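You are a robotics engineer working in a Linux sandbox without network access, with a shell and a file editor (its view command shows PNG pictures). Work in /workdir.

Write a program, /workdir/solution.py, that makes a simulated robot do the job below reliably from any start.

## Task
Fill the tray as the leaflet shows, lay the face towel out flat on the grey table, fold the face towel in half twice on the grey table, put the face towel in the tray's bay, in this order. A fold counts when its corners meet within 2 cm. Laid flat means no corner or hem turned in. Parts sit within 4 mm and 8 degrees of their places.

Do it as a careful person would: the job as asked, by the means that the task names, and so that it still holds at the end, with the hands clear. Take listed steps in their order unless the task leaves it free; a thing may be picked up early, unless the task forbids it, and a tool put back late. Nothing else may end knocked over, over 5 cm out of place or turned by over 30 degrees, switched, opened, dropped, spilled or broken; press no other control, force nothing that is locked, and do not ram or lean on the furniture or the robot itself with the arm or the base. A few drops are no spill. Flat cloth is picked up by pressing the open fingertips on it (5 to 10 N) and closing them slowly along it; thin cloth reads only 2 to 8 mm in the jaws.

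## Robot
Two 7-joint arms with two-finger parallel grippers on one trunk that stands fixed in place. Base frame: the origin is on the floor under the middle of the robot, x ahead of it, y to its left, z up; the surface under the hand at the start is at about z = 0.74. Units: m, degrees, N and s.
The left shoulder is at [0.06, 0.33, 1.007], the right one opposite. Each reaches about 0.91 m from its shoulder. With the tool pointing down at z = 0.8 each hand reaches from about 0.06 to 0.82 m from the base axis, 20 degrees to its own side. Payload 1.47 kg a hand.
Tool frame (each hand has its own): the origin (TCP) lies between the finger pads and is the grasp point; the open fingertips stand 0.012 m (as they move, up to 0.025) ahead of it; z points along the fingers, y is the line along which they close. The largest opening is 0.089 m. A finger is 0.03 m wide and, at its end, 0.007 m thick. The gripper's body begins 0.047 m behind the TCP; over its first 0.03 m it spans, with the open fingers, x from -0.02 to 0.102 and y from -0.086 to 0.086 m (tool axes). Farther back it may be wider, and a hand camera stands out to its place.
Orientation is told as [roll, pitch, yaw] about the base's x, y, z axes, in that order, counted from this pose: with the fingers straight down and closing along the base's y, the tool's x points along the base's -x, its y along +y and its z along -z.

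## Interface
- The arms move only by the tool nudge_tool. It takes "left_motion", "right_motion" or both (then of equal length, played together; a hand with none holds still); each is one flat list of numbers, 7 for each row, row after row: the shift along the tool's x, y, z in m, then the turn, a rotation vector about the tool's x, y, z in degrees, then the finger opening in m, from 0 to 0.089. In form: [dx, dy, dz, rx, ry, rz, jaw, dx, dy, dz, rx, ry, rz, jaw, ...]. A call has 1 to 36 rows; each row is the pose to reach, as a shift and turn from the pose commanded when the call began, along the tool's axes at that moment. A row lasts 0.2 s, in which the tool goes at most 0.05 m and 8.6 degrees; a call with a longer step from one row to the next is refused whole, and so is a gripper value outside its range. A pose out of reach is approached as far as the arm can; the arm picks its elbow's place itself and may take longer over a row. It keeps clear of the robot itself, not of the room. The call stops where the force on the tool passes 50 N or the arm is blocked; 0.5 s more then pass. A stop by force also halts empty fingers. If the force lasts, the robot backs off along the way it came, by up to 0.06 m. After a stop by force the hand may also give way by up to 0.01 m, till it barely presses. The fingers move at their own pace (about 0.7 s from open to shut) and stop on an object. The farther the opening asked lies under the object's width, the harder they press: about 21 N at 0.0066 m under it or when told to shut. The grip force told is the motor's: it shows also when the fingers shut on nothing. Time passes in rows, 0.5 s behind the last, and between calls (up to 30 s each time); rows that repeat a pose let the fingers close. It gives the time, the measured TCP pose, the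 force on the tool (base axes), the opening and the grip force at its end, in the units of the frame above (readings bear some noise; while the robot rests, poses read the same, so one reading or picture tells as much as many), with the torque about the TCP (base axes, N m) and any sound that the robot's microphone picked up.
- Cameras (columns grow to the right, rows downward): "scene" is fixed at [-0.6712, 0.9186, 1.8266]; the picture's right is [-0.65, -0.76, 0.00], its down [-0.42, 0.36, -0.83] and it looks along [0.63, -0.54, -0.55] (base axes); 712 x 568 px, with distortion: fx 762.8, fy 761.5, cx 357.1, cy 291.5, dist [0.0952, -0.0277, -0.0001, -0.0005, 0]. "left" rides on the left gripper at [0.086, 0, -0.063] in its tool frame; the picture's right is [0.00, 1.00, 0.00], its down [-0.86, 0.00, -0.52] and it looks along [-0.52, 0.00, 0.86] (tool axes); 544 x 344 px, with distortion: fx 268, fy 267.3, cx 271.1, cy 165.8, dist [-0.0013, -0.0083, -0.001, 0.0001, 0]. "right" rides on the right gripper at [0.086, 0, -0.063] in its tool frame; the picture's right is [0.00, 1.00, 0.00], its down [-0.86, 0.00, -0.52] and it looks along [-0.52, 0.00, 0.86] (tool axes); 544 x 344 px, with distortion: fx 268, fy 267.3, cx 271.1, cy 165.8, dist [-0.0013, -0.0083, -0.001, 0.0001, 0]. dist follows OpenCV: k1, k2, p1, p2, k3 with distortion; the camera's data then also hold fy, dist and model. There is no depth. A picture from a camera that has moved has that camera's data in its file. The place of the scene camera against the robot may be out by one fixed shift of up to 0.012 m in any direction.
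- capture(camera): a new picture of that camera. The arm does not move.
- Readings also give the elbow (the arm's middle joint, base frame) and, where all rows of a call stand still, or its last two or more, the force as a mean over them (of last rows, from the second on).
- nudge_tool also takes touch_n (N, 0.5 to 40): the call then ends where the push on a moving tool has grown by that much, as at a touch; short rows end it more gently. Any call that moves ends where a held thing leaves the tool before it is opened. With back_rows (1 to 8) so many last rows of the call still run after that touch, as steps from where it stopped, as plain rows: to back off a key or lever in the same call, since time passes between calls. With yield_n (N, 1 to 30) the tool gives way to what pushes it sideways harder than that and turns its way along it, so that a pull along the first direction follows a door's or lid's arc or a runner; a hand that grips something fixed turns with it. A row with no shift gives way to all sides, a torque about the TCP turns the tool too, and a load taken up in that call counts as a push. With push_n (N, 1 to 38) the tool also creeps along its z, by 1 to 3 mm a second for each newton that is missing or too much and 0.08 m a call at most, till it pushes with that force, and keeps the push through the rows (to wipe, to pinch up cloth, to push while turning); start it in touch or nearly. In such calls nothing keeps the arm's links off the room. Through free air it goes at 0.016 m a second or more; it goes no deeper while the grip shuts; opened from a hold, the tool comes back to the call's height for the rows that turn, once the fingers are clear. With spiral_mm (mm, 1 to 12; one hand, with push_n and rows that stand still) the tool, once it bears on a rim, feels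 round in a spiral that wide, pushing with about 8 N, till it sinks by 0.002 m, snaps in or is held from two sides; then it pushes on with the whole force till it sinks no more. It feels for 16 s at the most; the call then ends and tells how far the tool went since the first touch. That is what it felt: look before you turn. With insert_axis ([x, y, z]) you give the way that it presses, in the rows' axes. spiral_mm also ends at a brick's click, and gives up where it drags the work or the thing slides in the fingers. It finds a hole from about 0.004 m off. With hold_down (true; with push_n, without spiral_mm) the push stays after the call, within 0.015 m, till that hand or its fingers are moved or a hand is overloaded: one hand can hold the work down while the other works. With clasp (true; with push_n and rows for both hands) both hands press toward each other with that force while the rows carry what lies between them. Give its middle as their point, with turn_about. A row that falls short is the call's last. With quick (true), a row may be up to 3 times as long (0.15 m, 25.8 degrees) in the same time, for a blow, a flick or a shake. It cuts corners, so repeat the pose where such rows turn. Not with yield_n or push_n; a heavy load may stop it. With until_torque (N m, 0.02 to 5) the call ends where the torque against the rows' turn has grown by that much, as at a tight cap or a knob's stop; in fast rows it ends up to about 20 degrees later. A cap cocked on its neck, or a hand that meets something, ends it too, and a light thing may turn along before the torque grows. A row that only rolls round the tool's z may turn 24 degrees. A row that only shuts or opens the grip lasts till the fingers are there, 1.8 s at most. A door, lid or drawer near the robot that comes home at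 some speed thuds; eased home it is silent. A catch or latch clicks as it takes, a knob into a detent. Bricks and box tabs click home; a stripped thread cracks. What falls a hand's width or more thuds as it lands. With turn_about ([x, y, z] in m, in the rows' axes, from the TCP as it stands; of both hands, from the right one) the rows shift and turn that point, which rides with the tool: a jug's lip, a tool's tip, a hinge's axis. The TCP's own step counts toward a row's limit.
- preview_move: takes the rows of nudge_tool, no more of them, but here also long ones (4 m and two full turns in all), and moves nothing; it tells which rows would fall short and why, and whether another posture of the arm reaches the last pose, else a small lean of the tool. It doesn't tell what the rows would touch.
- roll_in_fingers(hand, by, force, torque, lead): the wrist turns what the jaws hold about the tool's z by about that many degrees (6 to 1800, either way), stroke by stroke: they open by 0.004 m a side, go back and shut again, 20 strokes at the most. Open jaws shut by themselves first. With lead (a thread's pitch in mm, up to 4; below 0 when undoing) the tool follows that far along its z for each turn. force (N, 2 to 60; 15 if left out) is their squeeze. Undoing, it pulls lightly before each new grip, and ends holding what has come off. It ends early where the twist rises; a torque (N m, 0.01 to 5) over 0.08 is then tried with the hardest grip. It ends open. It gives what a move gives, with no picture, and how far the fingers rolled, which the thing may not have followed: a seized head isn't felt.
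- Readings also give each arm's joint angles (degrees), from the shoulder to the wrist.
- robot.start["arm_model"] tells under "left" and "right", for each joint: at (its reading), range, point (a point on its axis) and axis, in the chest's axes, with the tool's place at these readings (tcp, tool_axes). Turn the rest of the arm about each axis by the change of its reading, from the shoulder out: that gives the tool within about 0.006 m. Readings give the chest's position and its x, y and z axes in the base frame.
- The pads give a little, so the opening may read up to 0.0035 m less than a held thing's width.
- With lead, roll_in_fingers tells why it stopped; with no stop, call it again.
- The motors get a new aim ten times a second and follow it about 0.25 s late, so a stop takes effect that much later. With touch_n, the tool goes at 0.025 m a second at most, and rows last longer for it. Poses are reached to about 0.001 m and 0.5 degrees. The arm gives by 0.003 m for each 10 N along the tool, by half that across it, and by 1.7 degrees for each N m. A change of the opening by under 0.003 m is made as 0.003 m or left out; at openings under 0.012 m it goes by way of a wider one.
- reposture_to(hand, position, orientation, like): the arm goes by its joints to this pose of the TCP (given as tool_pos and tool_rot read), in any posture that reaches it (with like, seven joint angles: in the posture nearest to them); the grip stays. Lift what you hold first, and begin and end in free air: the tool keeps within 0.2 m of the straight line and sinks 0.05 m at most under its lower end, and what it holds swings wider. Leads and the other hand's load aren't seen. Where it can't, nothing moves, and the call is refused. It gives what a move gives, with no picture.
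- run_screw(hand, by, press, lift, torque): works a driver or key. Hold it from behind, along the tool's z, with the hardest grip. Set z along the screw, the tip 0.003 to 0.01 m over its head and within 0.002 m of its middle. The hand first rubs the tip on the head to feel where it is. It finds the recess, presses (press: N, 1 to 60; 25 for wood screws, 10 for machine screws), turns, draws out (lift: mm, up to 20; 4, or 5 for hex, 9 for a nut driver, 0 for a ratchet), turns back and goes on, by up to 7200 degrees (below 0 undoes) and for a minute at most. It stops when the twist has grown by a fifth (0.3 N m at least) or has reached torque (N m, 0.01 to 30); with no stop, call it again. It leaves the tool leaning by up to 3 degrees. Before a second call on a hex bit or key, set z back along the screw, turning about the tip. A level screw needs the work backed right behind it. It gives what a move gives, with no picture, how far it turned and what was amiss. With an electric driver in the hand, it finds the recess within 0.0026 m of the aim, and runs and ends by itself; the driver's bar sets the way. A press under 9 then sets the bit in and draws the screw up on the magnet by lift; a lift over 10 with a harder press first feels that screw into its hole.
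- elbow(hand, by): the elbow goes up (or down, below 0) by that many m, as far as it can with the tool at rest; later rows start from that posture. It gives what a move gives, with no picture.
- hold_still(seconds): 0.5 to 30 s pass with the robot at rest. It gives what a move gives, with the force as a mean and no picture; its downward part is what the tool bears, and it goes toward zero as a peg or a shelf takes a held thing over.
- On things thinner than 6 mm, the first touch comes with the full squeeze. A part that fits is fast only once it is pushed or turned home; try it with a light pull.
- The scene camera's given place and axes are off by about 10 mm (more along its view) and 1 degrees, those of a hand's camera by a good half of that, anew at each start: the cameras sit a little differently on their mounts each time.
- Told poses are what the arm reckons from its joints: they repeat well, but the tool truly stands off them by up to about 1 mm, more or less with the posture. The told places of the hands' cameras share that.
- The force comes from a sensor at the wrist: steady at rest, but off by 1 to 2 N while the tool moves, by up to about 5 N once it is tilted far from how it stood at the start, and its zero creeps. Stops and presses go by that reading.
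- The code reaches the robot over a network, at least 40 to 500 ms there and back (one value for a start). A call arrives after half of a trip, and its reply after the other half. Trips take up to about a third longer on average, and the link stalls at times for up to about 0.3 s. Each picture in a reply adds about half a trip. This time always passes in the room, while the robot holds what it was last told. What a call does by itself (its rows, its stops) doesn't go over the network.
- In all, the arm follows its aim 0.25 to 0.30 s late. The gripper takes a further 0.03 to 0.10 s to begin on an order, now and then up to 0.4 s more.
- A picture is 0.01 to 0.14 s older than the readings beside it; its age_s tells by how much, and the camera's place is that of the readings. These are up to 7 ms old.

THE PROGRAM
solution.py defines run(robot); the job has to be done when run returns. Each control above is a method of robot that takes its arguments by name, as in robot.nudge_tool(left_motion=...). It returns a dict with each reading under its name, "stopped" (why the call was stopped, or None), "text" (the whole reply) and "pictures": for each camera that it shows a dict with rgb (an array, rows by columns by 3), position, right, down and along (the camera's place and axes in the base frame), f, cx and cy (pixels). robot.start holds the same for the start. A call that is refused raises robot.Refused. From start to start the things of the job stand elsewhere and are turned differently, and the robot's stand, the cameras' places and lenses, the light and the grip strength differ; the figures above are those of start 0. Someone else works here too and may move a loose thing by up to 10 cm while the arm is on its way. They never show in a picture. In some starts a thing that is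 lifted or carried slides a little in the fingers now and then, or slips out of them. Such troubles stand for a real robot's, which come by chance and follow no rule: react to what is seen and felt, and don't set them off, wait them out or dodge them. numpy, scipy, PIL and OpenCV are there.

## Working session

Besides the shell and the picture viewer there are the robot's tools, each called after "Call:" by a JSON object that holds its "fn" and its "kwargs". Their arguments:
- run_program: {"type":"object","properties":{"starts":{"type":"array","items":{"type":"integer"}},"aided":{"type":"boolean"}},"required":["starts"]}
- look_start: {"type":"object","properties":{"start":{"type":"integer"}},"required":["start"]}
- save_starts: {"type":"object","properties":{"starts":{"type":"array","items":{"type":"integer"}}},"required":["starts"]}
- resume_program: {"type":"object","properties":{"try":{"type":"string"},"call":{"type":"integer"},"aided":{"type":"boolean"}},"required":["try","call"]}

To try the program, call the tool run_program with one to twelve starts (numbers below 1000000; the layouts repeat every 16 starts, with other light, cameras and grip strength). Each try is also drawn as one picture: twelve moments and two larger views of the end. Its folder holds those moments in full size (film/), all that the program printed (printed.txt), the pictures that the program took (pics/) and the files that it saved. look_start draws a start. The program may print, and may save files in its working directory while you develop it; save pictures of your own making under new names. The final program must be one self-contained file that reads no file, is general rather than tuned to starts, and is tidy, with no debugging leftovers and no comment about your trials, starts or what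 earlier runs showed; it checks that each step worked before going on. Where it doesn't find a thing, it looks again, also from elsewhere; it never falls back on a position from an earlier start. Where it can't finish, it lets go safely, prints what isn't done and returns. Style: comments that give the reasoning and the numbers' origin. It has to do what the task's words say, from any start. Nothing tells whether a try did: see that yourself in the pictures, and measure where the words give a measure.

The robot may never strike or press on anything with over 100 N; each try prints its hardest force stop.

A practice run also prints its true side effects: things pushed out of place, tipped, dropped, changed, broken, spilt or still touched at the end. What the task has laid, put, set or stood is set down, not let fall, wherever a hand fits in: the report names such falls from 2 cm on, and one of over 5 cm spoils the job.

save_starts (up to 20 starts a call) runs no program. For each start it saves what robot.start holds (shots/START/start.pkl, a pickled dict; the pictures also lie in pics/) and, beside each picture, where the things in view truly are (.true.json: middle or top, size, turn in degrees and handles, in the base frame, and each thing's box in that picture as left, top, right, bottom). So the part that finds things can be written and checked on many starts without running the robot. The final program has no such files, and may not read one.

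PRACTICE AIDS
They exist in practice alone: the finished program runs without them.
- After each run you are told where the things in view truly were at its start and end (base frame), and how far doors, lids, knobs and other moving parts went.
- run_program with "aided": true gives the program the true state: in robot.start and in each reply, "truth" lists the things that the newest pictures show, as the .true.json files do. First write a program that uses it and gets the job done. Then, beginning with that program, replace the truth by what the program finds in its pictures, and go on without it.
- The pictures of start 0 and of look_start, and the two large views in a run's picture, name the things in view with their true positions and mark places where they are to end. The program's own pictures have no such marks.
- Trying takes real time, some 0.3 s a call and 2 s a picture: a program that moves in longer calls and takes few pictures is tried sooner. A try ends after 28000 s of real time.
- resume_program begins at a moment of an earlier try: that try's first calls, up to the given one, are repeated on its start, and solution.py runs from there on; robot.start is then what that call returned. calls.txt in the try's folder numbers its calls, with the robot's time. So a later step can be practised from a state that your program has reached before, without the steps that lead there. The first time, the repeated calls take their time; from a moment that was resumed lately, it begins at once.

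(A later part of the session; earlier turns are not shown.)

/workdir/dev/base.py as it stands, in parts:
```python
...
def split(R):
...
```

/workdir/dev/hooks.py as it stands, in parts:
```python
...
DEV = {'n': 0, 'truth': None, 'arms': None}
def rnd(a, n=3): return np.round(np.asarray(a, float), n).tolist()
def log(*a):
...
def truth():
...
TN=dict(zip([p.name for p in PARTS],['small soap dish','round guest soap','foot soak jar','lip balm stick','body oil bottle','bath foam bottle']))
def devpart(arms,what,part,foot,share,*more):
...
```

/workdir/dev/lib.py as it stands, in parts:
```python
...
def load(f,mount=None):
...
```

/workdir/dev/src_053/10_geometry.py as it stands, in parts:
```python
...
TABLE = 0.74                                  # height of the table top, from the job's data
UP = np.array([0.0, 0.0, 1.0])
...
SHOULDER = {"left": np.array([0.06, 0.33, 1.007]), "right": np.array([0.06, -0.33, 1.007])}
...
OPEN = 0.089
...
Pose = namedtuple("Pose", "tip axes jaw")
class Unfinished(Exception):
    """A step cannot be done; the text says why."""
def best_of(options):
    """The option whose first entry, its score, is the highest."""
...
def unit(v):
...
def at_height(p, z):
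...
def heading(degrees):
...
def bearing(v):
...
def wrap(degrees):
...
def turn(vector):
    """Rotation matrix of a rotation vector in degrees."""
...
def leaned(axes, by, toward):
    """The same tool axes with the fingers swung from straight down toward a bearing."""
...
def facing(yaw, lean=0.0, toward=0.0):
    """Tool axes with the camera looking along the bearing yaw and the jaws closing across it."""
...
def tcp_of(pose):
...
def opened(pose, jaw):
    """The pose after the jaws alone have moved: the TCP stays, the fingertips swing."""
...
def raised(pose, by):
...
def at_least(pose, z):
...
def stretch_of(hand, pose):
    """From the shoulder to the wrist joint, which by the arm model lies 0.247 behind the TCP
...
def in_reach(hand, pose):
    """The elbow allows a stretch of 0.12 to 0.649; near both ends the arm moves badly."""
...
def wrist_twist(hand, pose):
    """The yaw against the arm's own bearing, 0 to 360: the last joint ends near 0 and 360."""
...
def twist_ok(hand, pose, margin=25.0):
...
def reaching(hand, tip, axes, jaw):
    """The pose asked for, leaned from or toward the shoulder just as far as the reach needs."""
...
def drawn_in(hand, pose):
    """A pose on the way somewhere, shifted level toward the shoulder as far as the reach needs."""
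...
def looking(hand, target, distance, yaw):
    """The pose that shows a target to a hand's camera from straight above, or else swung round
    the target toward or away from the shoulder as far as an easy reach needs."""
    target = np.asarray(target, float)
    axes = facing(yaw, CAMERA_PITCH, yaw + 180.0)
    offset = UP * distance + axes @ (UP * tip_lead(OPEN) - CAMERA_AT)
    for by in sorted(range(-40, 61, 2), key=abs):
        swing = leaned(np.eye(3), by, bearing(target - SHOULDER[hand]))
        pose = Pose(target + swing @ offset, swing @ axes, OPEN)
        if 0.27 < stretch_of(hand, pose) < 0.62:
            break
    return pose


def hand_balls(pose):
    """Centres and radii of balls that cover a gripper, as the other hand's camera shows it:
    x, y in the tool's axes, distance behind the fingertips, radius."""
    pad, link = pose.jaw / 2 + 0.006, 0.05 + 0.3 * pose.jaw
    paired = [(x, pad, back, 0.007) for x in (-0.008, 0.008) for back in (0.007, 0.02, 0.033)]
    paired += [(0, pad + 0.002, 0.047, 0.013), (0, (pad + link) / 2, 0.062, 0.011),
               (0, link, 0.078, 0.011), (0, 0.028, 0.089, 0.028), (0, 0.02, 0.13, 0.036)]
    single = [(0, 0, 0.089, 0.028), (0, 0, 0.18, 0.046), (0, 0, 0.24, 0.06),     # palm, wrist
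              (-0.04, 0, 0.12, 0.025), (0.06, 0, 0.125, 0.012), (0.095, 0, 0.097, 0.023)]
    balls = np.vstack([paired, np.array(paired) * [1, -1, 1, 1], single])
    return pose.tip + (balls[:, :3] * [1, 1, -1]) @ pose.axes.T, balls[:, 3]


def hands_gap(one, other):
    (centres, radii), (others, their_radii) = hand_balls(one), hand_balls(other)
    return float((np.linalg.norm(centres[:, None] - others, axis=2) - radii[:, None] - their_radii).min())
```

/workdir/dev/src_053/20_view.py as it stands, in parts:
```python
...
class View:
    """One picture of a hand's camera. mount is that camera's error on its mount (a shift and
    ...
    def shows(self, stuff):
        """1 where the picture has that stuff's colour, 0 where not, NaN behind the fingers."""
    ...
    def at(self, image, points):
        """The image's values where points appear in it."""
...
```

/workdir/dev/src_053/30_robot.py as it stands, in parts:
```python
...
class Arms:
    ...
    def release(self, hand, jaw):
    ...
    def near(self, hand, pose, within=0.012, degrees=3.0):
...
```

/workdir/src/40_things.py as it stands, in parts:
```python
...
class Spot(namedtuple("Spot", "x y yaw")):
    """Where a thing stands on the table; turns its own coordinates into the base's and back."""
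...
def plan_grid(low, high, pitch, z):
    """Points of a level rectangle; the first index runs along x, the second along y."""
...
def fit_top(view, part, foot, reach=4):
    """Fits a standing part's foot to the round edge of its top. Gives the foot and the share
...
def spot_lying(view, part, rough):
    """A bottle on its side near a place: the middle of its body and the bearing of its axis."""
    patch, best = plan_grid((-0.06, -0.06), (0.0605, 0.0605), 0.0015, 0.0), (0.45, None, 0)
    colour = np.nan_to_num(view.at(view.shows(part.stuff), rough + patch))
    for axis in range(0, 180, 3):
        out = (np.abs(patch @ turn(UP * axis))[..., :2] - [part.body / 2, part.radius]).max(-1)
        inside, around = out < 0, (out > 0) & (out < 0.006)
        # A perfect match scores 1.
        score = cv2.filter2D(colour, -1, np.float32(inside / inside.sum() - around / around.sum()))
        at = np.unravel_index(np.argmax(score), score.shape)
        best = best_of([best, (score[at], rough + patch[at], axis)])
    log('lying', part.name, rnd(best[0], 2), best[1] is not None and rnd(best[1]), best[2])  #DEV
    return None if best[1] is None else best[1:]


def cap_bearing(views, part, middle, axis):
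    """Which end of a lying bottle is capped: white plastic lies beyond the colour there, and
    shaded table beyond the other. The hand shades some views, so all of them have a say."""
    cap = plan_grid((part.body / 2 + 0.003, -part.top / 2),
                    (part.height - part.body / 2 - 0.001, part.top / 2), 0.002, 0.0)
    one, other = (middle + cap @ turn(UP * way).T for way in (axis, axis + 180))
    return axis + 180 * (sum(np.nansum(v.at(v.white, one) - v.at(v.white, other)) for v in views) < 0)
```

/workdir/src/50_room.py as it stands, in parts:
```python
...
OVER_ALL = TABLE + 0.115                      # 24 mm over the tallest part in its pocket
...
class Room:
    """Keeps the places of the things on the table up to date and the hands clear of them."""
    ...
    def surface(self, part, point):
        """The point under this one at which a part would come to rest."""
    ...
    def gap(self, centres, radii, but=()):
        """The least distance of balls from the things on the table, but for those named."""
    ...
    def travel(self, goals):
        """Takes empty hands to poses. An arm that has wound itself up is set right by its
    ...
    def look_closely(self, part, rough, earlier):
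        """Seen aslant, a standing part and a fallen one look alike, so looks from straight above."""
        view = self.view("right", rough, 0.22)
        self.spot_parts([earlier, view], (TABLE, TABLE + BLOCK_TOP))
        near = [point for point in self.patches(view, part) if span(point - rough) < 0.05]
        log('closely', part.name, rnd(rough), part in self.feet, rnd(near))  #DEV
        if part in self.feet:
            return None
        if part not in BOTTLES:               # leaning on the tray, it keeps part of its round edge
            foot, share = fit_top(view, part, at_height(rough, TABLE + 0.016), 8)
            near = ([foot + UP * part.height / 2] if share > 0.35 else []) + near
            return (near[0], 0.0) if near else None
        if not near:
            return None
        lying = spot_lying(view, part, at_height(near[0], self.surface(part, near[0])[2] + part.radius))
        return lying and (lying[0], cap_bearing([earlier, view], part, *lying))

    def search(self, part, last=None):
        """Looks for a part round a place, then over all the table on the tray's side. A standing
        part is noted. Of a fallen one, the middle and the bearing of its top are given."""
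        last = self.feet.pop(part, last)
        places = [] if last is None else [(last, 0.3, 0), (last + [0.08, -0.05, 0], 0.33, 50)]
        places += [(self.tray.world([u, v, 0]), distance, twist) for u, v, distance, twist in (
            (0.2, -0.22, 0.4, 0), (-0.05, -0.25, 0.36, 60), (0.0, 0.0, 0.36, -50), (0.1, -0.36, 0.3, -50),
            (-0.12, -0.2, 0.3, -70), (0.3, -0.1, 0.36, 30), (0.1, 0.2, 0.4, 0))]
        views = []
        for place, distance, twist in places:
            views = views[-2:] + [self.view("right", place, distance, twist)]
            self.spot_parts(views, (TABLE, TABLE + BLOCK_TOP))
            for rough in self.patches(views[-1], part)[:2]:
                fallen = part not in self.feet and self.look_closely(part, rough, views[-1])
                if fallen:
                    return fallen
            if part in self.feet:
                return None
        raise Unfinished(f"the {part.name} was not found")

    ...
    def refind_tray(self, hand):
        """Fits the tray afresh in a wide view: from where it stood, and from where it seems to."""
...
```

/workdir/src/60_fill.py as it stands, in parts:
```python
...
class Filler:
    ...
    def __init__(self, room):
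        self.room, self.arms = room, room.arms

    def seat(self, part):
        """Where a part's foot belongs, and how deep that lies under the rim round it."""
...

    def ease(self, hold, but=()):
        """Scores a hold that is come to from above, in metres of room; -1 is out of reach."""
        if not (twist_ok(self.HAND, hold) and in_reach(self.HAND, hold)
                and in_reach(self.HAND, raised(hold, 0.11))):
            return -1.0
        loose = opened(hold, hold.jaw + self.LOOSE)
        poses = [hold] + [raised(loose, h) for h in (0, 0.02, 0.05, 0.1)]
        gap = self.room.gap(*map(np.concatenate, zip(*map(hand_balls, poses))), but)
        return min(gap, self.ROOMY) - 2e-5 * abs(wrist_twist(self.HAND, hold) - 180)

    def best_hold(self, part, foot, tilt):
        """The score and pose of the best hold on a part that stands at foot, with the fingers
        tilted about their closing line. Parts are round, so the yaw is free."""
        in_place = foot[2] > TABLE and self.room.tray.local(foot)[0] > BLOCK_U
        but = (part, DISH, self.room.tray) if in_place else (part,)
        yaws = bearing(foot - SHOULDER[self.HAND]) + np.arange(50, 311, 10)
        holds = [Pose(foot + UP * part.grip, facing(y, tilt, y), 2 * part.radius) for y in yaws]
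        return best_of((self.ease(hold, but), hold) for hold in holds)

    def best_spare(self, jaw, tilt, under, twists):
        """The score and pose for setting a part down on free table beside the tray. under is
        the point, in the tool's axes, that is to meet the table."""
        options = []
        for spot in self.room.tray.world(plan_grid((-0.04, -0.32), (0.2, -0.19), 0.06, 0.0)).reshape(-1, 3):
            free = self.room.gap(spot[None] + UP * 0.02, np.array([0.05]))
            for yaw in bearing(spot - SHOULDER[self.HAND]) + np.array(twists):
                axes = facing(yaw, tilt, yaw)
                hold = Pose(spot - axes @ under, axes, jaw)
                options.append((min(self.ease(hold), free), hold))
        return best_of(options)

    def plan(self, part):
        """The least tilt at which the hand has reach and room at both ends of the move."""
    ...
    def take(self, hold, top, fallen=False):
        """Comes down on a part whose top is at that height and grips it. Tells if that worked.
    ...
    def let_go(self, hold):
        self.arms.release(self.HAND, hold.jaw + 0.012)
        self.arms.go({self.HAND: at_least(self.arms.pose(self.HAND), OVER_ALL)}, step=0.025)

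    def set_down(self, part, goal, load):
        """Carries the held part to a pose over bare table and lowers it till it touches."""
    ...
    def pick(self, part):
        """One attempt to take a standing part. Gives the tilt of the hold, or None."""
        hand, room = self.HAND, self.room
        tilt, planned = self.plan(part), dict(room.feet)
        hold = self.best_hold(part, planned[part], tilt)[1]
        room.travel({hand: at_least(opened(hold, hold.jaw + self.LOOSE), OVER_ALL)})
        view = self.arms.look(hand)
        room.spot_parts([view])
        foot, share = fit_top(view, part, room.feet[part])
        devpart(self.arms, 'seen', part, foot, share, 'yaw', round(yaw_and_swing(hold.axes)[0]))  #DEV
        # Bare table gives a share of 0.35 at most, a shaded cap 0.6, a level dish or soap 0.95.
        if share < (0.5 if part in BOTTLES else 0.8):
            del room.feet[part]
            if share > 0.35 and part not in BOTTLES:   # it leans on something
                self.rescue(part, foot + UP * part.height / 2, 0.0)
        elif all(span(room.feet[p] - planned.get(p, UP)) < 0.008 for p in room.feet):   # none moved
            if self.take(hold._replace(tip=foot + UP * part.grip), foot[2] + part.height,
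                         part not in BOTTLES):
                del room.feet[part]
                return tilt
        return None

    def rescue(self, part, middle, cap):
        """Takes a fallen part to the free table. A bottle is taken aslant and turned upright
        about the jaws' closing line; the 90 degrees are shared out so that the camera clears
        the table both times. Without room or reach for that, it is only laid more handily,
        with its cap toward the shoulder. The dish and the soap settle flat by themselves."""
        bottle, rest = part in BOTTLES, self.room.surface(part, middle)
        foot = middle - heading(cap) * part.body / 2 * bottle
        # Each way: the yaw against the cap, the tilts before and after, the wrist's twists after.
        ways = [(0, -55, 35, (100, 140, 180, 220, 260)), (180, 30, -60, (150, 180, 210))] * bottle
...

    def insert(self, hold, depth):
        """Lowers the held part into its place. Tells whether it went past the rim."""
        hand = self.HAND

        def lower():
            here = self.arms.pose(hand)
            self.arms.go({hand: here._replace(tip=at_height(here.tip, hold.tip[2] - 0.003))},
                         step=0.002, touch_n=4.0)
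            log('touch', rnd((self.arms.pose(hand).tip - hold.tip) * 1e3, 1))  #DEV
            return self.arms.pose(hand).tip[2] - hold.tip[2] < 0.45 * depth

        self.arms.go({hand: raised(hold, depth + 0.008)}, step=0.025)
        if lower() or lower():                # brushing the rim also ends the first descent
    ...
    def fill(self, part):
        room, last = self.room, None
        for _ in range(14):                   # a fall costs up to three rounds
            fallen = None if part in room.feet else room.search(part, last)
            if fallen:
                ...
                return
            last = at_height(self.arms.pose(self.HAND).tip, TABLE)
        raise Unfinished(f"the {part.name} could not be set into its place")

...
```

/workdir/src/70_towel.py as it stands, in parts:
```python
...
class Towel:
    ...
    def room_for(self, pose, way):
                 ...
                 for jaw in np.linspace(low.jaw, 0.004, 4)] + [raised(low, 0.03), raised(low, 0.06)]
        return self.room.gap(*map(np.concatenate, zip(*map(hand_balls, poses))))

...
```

View /workdir/tmp/a.png

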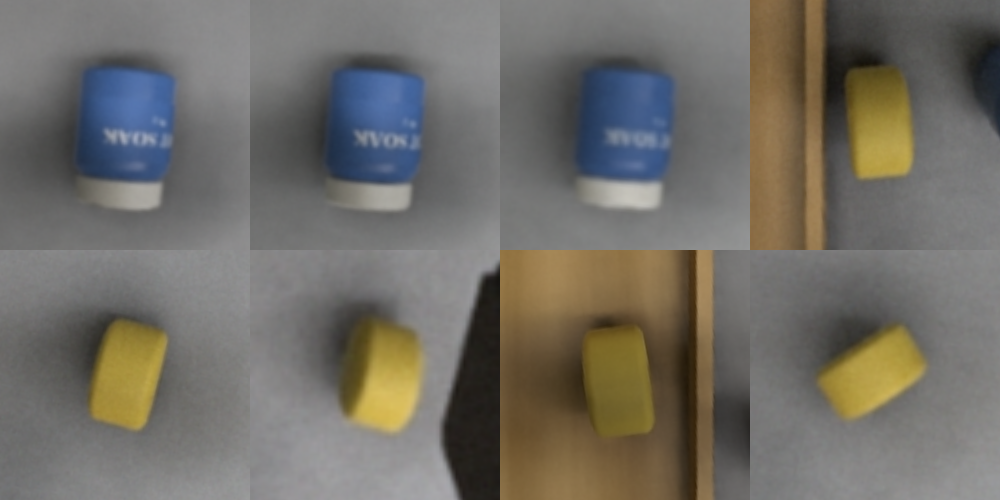

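```bash
cd /workdir; cat > tmp/v5.py <<'E'
import sys; sys.path[:0]=['/workdir/dev']
from load import *
import ast
class A: pass
room=S.Room(A()); s=open('runs/056_start1366/log.txt').read()
m=re.search(r'tray (\[.*?\]) edge (\S+) leaflet (\[.*?\]) (\{.*\})',s); room.tray=S.Spot(*ast.literal_eval(m[1])); room.edge=.4; room.leaflet=S.Spot(*ast.literal_eval(m[3]))
feet=ast.literal_eval(m[4]); print(feet)
for p in S.PARTS[3:]: room.feet[p]=np.array(feet[p.name])
F=S.Filler(room); part=S.PARTS[2]; middle=np.array([.676,-.386,.759]); cap=178; rest=room.surface(part,middle); foot=middle-S.heading(cap)*.02
for flip,tilt,then,tw in [(0,-55,35,(100,140,180,220,260)),(180,30,-60,(150,180,210))]:
    axes=S.facing(cap+flip,tilt,cap+flip); low=rest+S.UP*.014; hold=S.Pose(low,axes,.038)
    print(F.ease(hold),S.wrist_twist('right',hold),F.best_spare(.038,then,(foot-low)@axes,tw)[0])
# swings of the looking poses
import collections
c=collections.Counter()
for f in glob.glob('runs/05[356]_start*/p*_*.pkl')[::3]:
    p=pickle.load(open(f,'rb')); a=np.degrees(np.arccos(-p['along'][2])); t=p['pose']
    c[int(a//10*10),int(np.degrees(np.arccos(-t[1][2,2]))//10*10),round((t[0][2]-.74)//.05*.05,2)]+=1
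print(sorted((k,v) for k,v in c.items() if k[1]>=50 or k[0]>=50))
E
python3 tmp/v5.py
```

```text
{'soap dish': [0.749, -0.361, 0.74], 'soap': [0.707, -0.25, 0.74], 'foot soak jar': [0.645, -0.355, 0.74], 'lip balm': [0.529, -0.309, 0.74], 'body oil': [0.586, -0.323, 0.74], 'bath foam': [0.878, -0.252, 0.74]}
-0.0025953356239475788 183.19442890773482 0.013390835218911748
-1.0 3.194428907734813 0.015
[]
```

```bash
cd /workdir; cp -r src dev/src_056; python3 - <<'E'
import re
def sub(f,a,b):
    s=open(f).read(); assert s.count(a)==1,(f,a,s.count(a)); open(f,'w').write(s.replace(a,b))
def between(f,a,b,new):
    s=open(f).read(); i=s.index(a); j=s.index(b,i); open(f,'w').write(s[:i]+new+s[j:])
F='src/60_fill.py'
sub(F,'''        self.room, self.arms = room, room.arms
''','''        self.room, self.arms = room, room.arms
        self.last = None                      # where the part in work was last seen or let go
''')
between(F,'    def ease(','    def best_hold(','''    def space(self, hold, but=()):
        """The least gap round a hand that comes to a hold from above."""
        loose = opened(hold, hold.jaw + self.LOOSE)
        return self.room.gap(*hand_balls(hold, *[raised(loose, h) for h in (0, 0.02, 0.05, 0.1)]), but)

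    def ease(self, hold, but=()):
        """Scores a hold in metres of room, less a little for a twisted wrist. -1 is out of reach."""
        if not (twist_ok(self.HAND, hold) and in_reach(self.HAND, hold)
                and in_reach(self.HAND, raised(hold, 0.11))):
            return -1.0
        return min(self.space(hold, but), self.ROOMY) - 2e-5 * abs(wrist_twist(self.HAND, hold) - 180)

''')
sub(F,"options.append((min(self.ease(hold), free), hold))","options.append((min(self.ease(hold), free) + free / 50, hold))")
sub(F,'''        self.arms.release(self.HAND, hold.jaw + 0.012)
''','''        self.arms.release(self.HAND, hold.jaw + 0.012)
        self.last = self.arms.pose(self.HAND).tip
''')
sub(F,'''        devpart(self.arms, 'seen',''','''        self.last = foot
        devpart(self.arms, 'seen',''')
sub(F,"self.rescue(part, foot + UP * part.height / 2, 0.0)","self.rescue(part, foot, None)")
between(F,'    def rescue(','    def insert(','''    def rescues(self, part, middle, top):
        """The ways to take a fallen part to the free table, as (score, hold, goal). One that
        lies on its side is taken aslant and turned upright about the jaws' closing line; the 90
        degrees are shared out so that the camera clears the table both times. Without room or
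        reach for that, it is only laid more handily, with its top toward the shoulder. One that
        leans settles flat by itself."""
        rest, lying = self.room.surface(part, middle), top is not None
        axis = heading(top) if lying else np.zeros(3)
        # Each way: the yaw against the top, the tilts before and after, the wrist's twists after.
        ways = [(0, -55, 35, (100, 140, 180, 220, 260)), (180, 30, -60, (150, 180, 210))] if lying else []
        ways += [(flip, tilt, tilt, [t for t in (50, 90, 180, 270, 310) if abs(wrap(t - flip)) >= 130])
                 for tilt in (0, -25, 20) for flip in range(0, 360, 90 if lying else 30)]
        for flip, tilt, then, twists in ways:
            yaw, endwise = bearing(axis) + flip, lying and flip % 180 > 0
            jaw, axes = part.height if endwise else 2 * part.radius, facing(yaw, tilt, yaw)
            if jaw + self.LOOSE > OPEN:
                continue
            centre = rest + axis * (part.height - part.body) / 2 * endwise
            under, cost = middle - axis * part.body / 2, 0.0
            if then == tilt:
                axes = reaching(self.HAND, rest + UP * 0.125, axes, jaw).axes
                under, cost = centre, 0.004 + 0.001 * endwise + 0.02 * (1 + axes[2, 2])
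            low = centre + UP * (0.002 + 0.015 * abs(axes[2, 0]))   # a finger's corner is lowest
            free, goal = self.best_spare(jaw, then, (under - low) @ axes, twists)
            for aside in (0.0, -0.008, 0.008):
                for rise in np.arange(0.0, part.radius if lying else 0.023, 0.002):
                    hold = Pose(low + UP * rise + heading(yaw) * aside, axes, jaw)
                    if self.space(hold) > -0.001:   # as deep as the tray lets the fingers go
                        room = min(free, self.ease(hold, (self.room.tray,)), 0.008)
                        yield room - cost - rise / 3 - abs(aside) / 4, hold, goal
                        break

    def rescue(self, part, middle, top):
        """One attempt to set a fallen part upright on the free table. top is the bearing of its
        top if it lies on its side, and None if it leans."""
        score, hold, goal = best_of([(-1.0, None, None), *self.rescues(part, middle, top)])
        log('rescue', rnd(score, 4), hold and (rnd(hold.tip), rnd(hold.axes[:, 2], 2), hold.jaw, rnd(goal.tip), rnd(goal.axes[:, 2], 2)), [(t['centre'], t['tilt']) for t in [(truth() or {}).get(TN[part.name])] if t])  #DEV
        if score < -0.5:
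            raise Unfinished(f"the {part.name} has fallen where the hand cannot take it")
        self.last = middle
        self.room.travel({self.HAND: at_least(opened(hold, hold.jaw + self.LOOSE), OVER_ALL)})
        if self.take(hold, TABLE + 0.06, True):
            axis = np.zeros(3) if top is None else heading(top)
            ends = np.array([part.radius / 2, part.height - part.radius / 2]) - part.body / 2
            self.set_down(part, goal, (middle + np.outer(ends, axis) - hold.tip) @ hold.axes)
        self.room.refind_tray(self.HAND)      # the fingers may have pushed it

''')
sub(F,"        room, last = self.room, None\n","        room, self.last = self.room, None\n")
sub(F,"room.search(part, last)","room.search(part, self.last)")
sub(F,"            last = at_height(self.arms.pose(self.HAND).tip, TABLE)\n","")
sub(F,'''        poses = [hold] + [raised''','''XX''') if False else None
R='src/50_room.py'
between(R,"        if part in self.feet:\n            return None\n        if part not in BOTTLES:","    def search(",'''        if part in self.feet:
            return None
        if near and part is not DISH:
            lying = spot_lying(view, part, self.surface(part, near[0]) + UP * part.radius)
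            if lying:
                return lying[0], top_bearing([earlier, view], part, *lying)
        if part in BOTTLES:
            return None
        foot, share = fit_top(view, part, at_height(rough, TABLE + 0.016), 8)
        places = ([foot] if share > 0.35 else []) + near   # leaning, it keeps some of its round edge
        return (places[0], None) if places else None

''')
sub(R,"Of a fallen one, the middle and the bearing of its top are given.","Of a fallen one, the middle and the bearing of its top (None if it only\n        leans) are given.")
T='src/40_things.py'
between(T,"def cap_bearing","    one, other","""def top_bearing(views, part, middle, axis):
    \"\"\"Which end of a lying part is its top. White plastic lies beyond a bottle's colour there,
    and shaded table beyond the other end; the soap's top has rounded corners, past which the
    table shows. The hand shades some views, so all of them have a say.\"\"\"
    cap = plan_grid((part.body / 2 + 0.003, -part.top / 2),
                    (part.height - part.body / 2 - 0.001, part.top / 2), 0.002, 0.0)
    if part is SOAP:
        cap = np.array([[part.body / 2 - 0.001, side * (part.radius - 0.001), 0] for side in (-1, 1)])
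""")
sub(T,'"""A bottle on its side near a place:','"""A part on its side near a place:')
G='src/10_geometry.py'
between(G,"def hand_balls","def hands_gap",'''def hand_balls(*poses):
    """Centres and radii of balls that cover a gripper in some poses. The sizes are as the other
    hand's camera shows them: x, y in the tool's axes, distance behind the fingertips, radius."""
    single = [(0, 0, 0.089, 0.028), (0, 0, 0.18, 0.046), (0, 0, 0.24, 0.06),     # palm, wrist
              (-0.04, 0, 0.12, 0.025), (0.06, 0, 0.125, 0.012), (0.095, 0, 0.097, 0.023)]
    centres, radii = [], []
    for pose in poses:
        pad, link = pose.jaw / 2 + 0.006, 0.05 + 0.3 * pose.jaw
        paired = [(x, pad, back, 0.007) for x in (-0.008, 0.008) for back in (0.007, 0.02, 0.033)]
        paired += [(0, pad + 0.002, 0.047, 0.013), (0, (pad + link) / 2, 0.062, 0.011),
                   (0, link, 0.078, 0.011), (0, 0.028, 0.089, 0.028), (0, 0.02, 0.13, 0.036)]
        balls = np.vstack([paired, np.array(paired) * [1, -1, 1, 1], single])
        centres.append(pose.tip + (balls[:, :3] * [1, 1, -1]) @ pose.axes.T)
        radii.append(balls[:, 3])
    return np.vstack(centres), np.concatenate(radii)


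''')
sub('src/70_towel.py',"self.room.gap(*map(np.concatenate, zip(*map(hand_balls, poses))))","self.room.gap(*hand_balls(*poses))")
sub(G,'''    for by in sorted(range(-40, 61, 2), key=abs):''','''    for by in sorted(range(-40, 31, 2), key=abs):   # swung farther, the forearm nears the table''')
sub(G,'''        if 0.27 < stretch_of(hand, pose) < 0.62:
            break
    return pose
''','''        if 0.27 < stretch_of(hand, pose) < 0.62:
            return pose
    return drawn_in(hand, at_least(pose, TABLE + 0.12))
''')
E
grep -n "def looking" -A16 src/10_geometry.py
```

```text
155:def looking(hand, target, distance, yaw):
156-    """The pose that shows a target to a hand's camera from straight above, or else swung round
157-    the target toward or away from the shoulder as far as an easy reach needs."""
158-    target = np.asarray(target, float)
159-    axes = facing(yaw, CAMERA_PITCH, yaw + 180.0)
160-    offset = UP * distance + axes @ (UP * tip_lead(OPEN) - CAMERA_AT)
161-    for by in sorted(range(-40, 31, 2), key=abs):   # swung farther, the forearm nears the table
162-        swing = leaned(np.eye(3), by, bearing(target - SHOULDER[hand]))
163-        pose = Pose(target + swing @ offset, swing @ axes, OPEN)
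164-        if 0.27 < stretch_of(hand, pose) < 0.62:
165-            return pose
166-    return drawn_in(hand, at_least(pose, TABLE + 0.12))
167-
168-
169-def hand_balls(*poses):
170-    """Centres and radii of balls that cover a gripper in some poses. The sizes are as the other
171-    hand's camera shows them: x, y in the tool's axes, distance behind the fingertips, radius."""
```

```bash
cd /workdir; python3 - <<'E'
def between(f,a,b,new):
    s=open(f).read(); i=s.index(a); j=s.index(b,i); open(f,'w').write(s[:i]+new+s[j:])
between('src/10_geometry.py',"    for by in sorted(range(-40, 31, 2)","def hand_balls",'''    options = []
    for by in sorted(range(-40, 35, 2), key=abs):   # swung farther, the forearm nears the table
        swing = leaned(np.eye(3), by, bearing(target - SHOULDER[hand]))
        pose = Pose(target + swing @ offset, swing @ axes, OPEN)
        stretch = stretch_of(hand, pose)
        options.append((min(stretch - 0.27, 0.62 - stretch, 0.0), pose))
    return drawn_in(hand, best_of(options)[1])


''')
E
sed -i 's/self.refind_tray(self.HAND)/&/' src/60_fill.py; sh dev/build.sh odd; cat > tmp/v6.py <<'E'
import sys; sys.path[:0]=['/workdir/dev']
from load import *
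for r in (.75,.82,.88,.95,1.02):
    for d,tw in ((.22,0),(.3,0),(.33,50),(.36,30),(.45,0)):
        t=S.at_height(S.SHOULDER['right'],S.TABLE)+S.heading(5)*r; p=S.looking('right',t,d,185+tw)
        cam=S.tcp_of(p)+p.axes@S.CAMERA_AT; al=p.axes@[-.52,0,.86]
        print(r,d,tw,'tilt %.0f tipz %.2f stretch %.3f off %.0f'%(np.degrees(np.arccos(-p.axes[2,2])),p.tip[2]-.74,S.stretch_of('right',p),np.degrees(np.arccos(min(1,S.unit(al)@S.unit(t-cam))))),end=' | ')
    print()
E
python3 tmp/v6.py; python3 tmp/v3.py; python3 tmp/dry.py | tail -3
```

```text
0.75 0.22 0 tilt 31 tipz 0.11 stretch 0.517 off 0 | 0.75 0.3 0 tilt 31 tipz 0.19 stretch 0.527 off 0 | 0.75 0.33 50 tilt 31 tipz 0.22 stretch 0.601 off 0 | 0.75 0.36 30 tilt 31 tipz 0.25 stretch 0.568 off 0 | 0.75 0.45 0 tilt 31 tipz 0.34 stretch 0.576 off 0 | 
0.82 0.22 0 tilt 31 tipz 0.11 stretch 0.587 off 0 | 0.82 0.3 0 tilt 31 tipz 0.19 stretch 0.596 off 0 | 0.82 0.33 50 tilt 37 tipz 0.22 stretch 0.607 off 0 | 0.82 0.36 30 tilt 33 tipz 0.25 stretch 0.618 off 0 | 0.82 0.45 0 tilt 33 tipz 0.34 stretch 0.619 off 0 | 
0.88 0.22 0 tilt 37 tipz 0.11 stretch 0.617 off 0 | 0.88 0.3 0 tilt 37 tipz 0.19 stretch 0.613 off 0 | 0.88 0.33 50 tilt 43 tipz 0.21 stretch 0.607 off 0 | 0.88 0.36 30 tilt 40 tipz 0.24 stretch 0.611 off 0 | 0.88 0.45 0 tilt 39 tipz 0.33 stretch 0.616 off 0 | 
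0.95 0.22 0 tilt 59 tipz 0.08 stretch 0.617 off 0 | 0.95 0.3 0 tilt 49 tipz 0.17 stretch 0.612 off 0 | 0.95 0.33 50 tilt 52 tipz 0.19 stretch 0.612 off 0 | 0.95 0.36 30 tilt 48 tipz 0.23 stretch 0.620 off 0 | 0.95 0.45 0 tilt 47 tipz 0.32 stretch 0.606 off 0 | 
1.02 0.22 0 tilt 65 tipz 0.07 stretch 0.631 off 9 | 1.02 0.3 0 tilt 65 tipz 0.14 stretch 0.624 off 0 | 1.02 0.33 50 tilt 59 tipz 0.17 stretch 0.629 off 1 | 1.02 0.36 30 tilt 59 tipz 0.20 stretch 0.616 off 0 | 1.02 0.45 0 tilt 55 tipz 0.30 stretch 0.605 off 0 | 
rescue -0.0043 ([0.783, -0.04, 0.751], [0.42, -0.2, -0.88], 0.03, [0.796, -0.385, 0.746], [0.2, -0.28, -0.94]) []
KeyError() 0.2
rescue -0.0043 ([0.783, -0.04, 0.751], [0.42, -0.2, -0.88], 0.03, [0.614, -0.388, 0.746], [-0.34, 0.03, -0.94]) []
KeyError() 0.2
rescue 0.0019 ([0.81, -0.15, 0.747], [0.21, 0.4, -0.89], 0.03, [0.614, -0.384, 0.747], [-0.34, 0.03, -0.94]) []
KeyError() 0.1
rescue 0.0027 ([0.85, -0.25, 0.743], [0.36, 0.04, -0.93], 0.03, [0.734, -0.385, 0.742], [0.0, 0.0, -1.0]) []
KeyError() 0.1
rescue -0.0042 ([0.8, -0.1, 0.748], [0.4, 0.14, -0.91], 0.03, [0.554, -0.386, 0.748], [-0.23, 0.35, -0.91]) []
KeyError() 0.2
[183 71s] pluck 0.012 [0.495, -0.176, 0.76]
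[187 82s]   pinch left end -0.0077 w 0.0080 
102.4
```

```bash
cd /workdir; cat > tmp/v7.py <<'E'
import sys; sys.path[:0]=['/workdir/dev']
from load import *
import ast
out=[]; S.log=lambda *a:out.append(a)
seen=set()
for d in sorted(glob.glob('runs/05[56]_start*')):
    for m in re.finditer(r'\[(\d+) \d+s\] (closely|seen) soap (\[.*?\])',open(d+'/log.txt').read()):
        fs=[f for f in sorted(glob.glob(d+'/p*_right.pkl')) if int(f.split('/p')[-1].split('_')[0])<=int(m[1])][-2:]
        ps=[pickle.load(open(f,'rb')) for f in fs]; vs=[S.View(p,p['mount'],None) for p in ps]; t=(ps[-1]['truth'] or {}).get('round guest soap')
        if not t or (m[2]=='seen' and t['tilt']<5 and t['centre'][2]<.76) or (d,t['yaw']//10) in seen: continue
        seen.add((d,t['yaw']//10))
        r=S.spot_lying(vs[1],S.SOAP,S.at_height(ast.literal_eval(m[3]),t['centre'][2]))
        print(d[-4:],m[2],'tilt',t['tilt'],'score',out[-1][2],r and (S.rnd((r[0]-t['centre'])*1e3,0),S.wrap(S.top_bearing(vs,S.SOAP,*r)-t['yaw'])))
E
python3 tmp/v7.py
```

```text
1200 closely tilt 25 score 0.62 ([6.0, -4.0, 0.0], np.float64(-38.0))
1254 seen tilt 0 score 0.58 ([9.0, -1.0, 0.0], np.float64(-85.0))
1329 closely tilt 93 score 0.84 ([1.0, -2.0, 0.0], np.float64(-81.0))
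1329 closely tilt 93 score 0.82 ([2.0, -0.0, 0.0], np.float64(96.0))
1329 closely tilt 93 score 0.82 ([0.0, -2.0, 0.0], np.float64(-80.0))
1329 closely tilt 93 score 0.84 ([1.0, -1.0, 0.0], np.float64(96.0))
1329 closely tilt 93 score 0.8 ([0.0, 1.0, 0.0], np.float64(-82.0))
1346 closely tilt 93 score 0.87 ([-0.0, -0.0, 0.0], np.float64(-92.0))
1346 closely tilt 93 score 0.84 ([-1.0, 0.0, 0.0], np.float64(89.0))
1346 closely tilt 93 score 0.86 ([-1.0, -1.0, 0.0], np.float64(89.0))
1346 closely tilt 93 score 0.86 ([-0.0, -1.0, 0.0], np.float64(91.0))
1346 closely tilt 93 score 0.77 ([0.0, -0.0, 0.0], np.float64(89.0))
1366 seen tilt 0 score 0.59 ([-12.0, -4.0, 0.0], np.float64(125.0))
1383 closely tilt 93 score 0.86 ([-3.0, 2.0, 0.0], np.float64(-99.0))
1383 closely tilt 93 score 0.84 ([-2.0, 2.0, 0.0], np.float64(89.0))
1383 closely tilt 93 score 0.82 ([-1.0, 2.0, 0.0], np.float64(-92.0))
1383 closely tilt 93 score 0.76 ([-2.0, 1.0, 0.0], np.float64(-93.0))
1383 closely tilt 93 score 0.85 ([-1.0, 3.0, 0.0], np.float64(88.0))
1383 closely tilt 93 score 0.86 ([-1.0, 2.0, 0.0], np.float64(86.0))
1423 closely tilt 93 score 0.89 ([-0.0, -0.0, 0.0], np.float64(109.0))
1423 closely tilt 93 score 0.89 ([0.0, 0.0, 0.0], np.float64(-48.0))
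1423 closely tilt 93 score 0.82 ([-0.0, -1.0, 0.0], np.float64(99.0))
1423 closely tilt 93 score 0.72 ([0.0, -1.0, 0.0], np.float64(-95.0))
1423 closely tilt 93 score 0.83 ([-0.0, -0.0, 0.0], np.float64(95.0))
1423 closely tilt 93 score 0.8 ([-0.0, 0.0, 0.0], np.float64(-83.0))
1428 seen tilt 43 score 0.65 ([-7.0, -1.0, 0.0], np.float64(72.0))
1428 closely tilt 0 score 0.58 ([-12.0, 2.0, 0.0], np.float64(98.0))
1440 closely tilt 93 score 0.76 ([-2.0, -2.0, 0.0], np.float64(-93.0))
1440 closely tilt 93 score 0.75 ([-2.0, -0.0, 0.0], np.float64(-91.0))
1440 closely tilt 93 score 0.6 ([3.0, -0.0, 0.0], np.float64(92.0))
1440 seen tilt 93 score 0.63 ([4.0, -4.0, 0.0], np.float64(-90.0))
1440 closely tilt 93 score 0.6 ([-0.0, -5.0, 0.0], np.float64(90.0))
1440 closely tilt 93 score 0.62 ([1.0, -5.0, 0.0], np.float64(90.0))
1440 closely tilt 93 score 0.63 ([1.0, -4.0, 0.0], np.float64(91.0))
1440 closely tilt 93 score 0.77 ([-2.0, -0.0, 0.0], np.float64(-90.0))
```

```bash
cd /workdir; grep -h "soap \[" runs/056_start1346/log.txt | grep -E "seen|placed" | cut -c1-130; cat > tmp/v8.py <<'E'
import sys; sys.path[:0]=['/workdir/dev']
from load import *
import ast,cv2
ims=[]
for d in sorted(glob.glob('runs/056_start*')):
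    seen=set()
    for m in re.finditer(r'\[(\d+) \d+s\] (closely) soap (\[.*?\])',open(d+'/log.txt').read()):
        p=pickle.load(open(d+'/p%03d_right.pkl'%int(m[1]),'rb')); v=S.View(p,p['mount'],None); t=(p['truth'] or {}).get('round guest soap')
        if not t or t['tilt']<80 or t['yaw']//10 in seen or len(seen)>3: continue
        seen.add(t['yaw']//10)
        g=S.plan_grid((-.03,-.03),(.03,.03),.0004,0)[::-1,::-1]@S.turn(S.UP*t['yaw']).T+t['centre']
        im=np.stack([v.at(v.rgb[...,k],g) for k in (2,1,0)],-1); ims.append(np.clip(np.nan_to_num(im)*130,0,255).astype(np.uint8)[:150,:150])
ims=ims[:18]; ims+=[ims[0]*0]*(18-len(ims))
cv2.imwrite('tmp/a.png',np.vstack([np.hstack(ims[k:k+6]) for k in (0,6,12)]))
E
python3 tmp/v8.py
```

```text
[64 159s] seen soap [0.381, -0.381, 0.74] share 1.00 true-est [0.3, 1.7, 0.2] tilt 0 yaw 111
[180 414s] seen soap [0.441, -0.455, 0.74] share 1.00 true-est [-0.5, 1.1, 0.2] tilt 0 yaw 162
[190 433s] placed soap [0.604, -0.135, 0.76] share 1.00 true-est [-0.7, 1.3, 0.8] tilt 0 vs seat [1.1, -1.1, 0.0]
```

View /workdir/tmp/a.png

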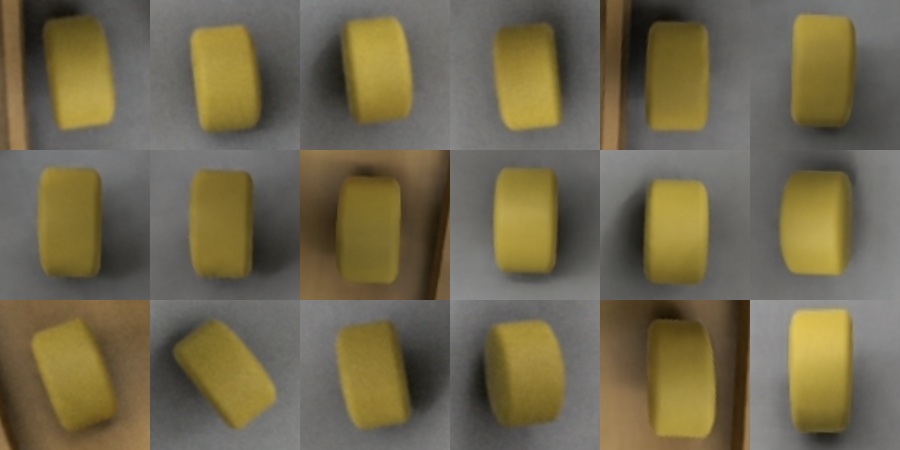

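```bash
cd /workdir; python3 - <<'E'
def sub(f,a,b):
    s=open(f).read(); assert s.count(a)==1,(f,a,s.count(a)); open(f,'w').write(s.replace(a,b))
def between(f,a,b,new):
    s=open(f).read(); i=s.index(a); j=s.index(b,i); open(f,'w').write(s[:i]+new+s[j:])
T='src/40_things.py'
between(T,"def top_bearing","    one, other",'''def top_bearing(views, part, middle, axis):
    """Which end of a lying bottle is capped: white plastic lies beyond the colour there, and
    shaded table beyond the other. The hand shades some views, so all of them have a say.
    The soap has no cap, and its two faces look alike."""
    cap = plan_grid((part.body / 2 + 0.003, -part.top / 2),
                    (part.height - part.body / 2 - 0.001, part.top / 2), 0.002, 0.0)
''')
sub(T,'''    patch, best = plan_grid((-0.06, -0.06), (0.0605, 0.0605), 0.0015, 0.0), (0.45, None, 0)
''','''    patch = plan_grid((-0.06, -0.06), (0.0605, 0.0605), 0.0015, 0.0)
    best = (0.68 if part is SOAP else 0.45, None, 0)   # the soap's round face scores up to 0.65
''')
E
sh dev/build.sh odd; python3 - <<'E'
import sys; sys.path[:0]=['/workdir/dev']
from load import *
p=pickle.load(open('/workdir/runs/056_start1329/p086_right.pkl','rb')); v=S.View(p,p['mount'],None)
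r=S.spot_lying(v,S.SOAP,np.array([.527,-.44,.76])); print(r,S.top_bearing([v],S.SOAP,*r))
E
```

```text
(array([ 0.527 , -0.4415,  0.76  ]), 75) 75
```

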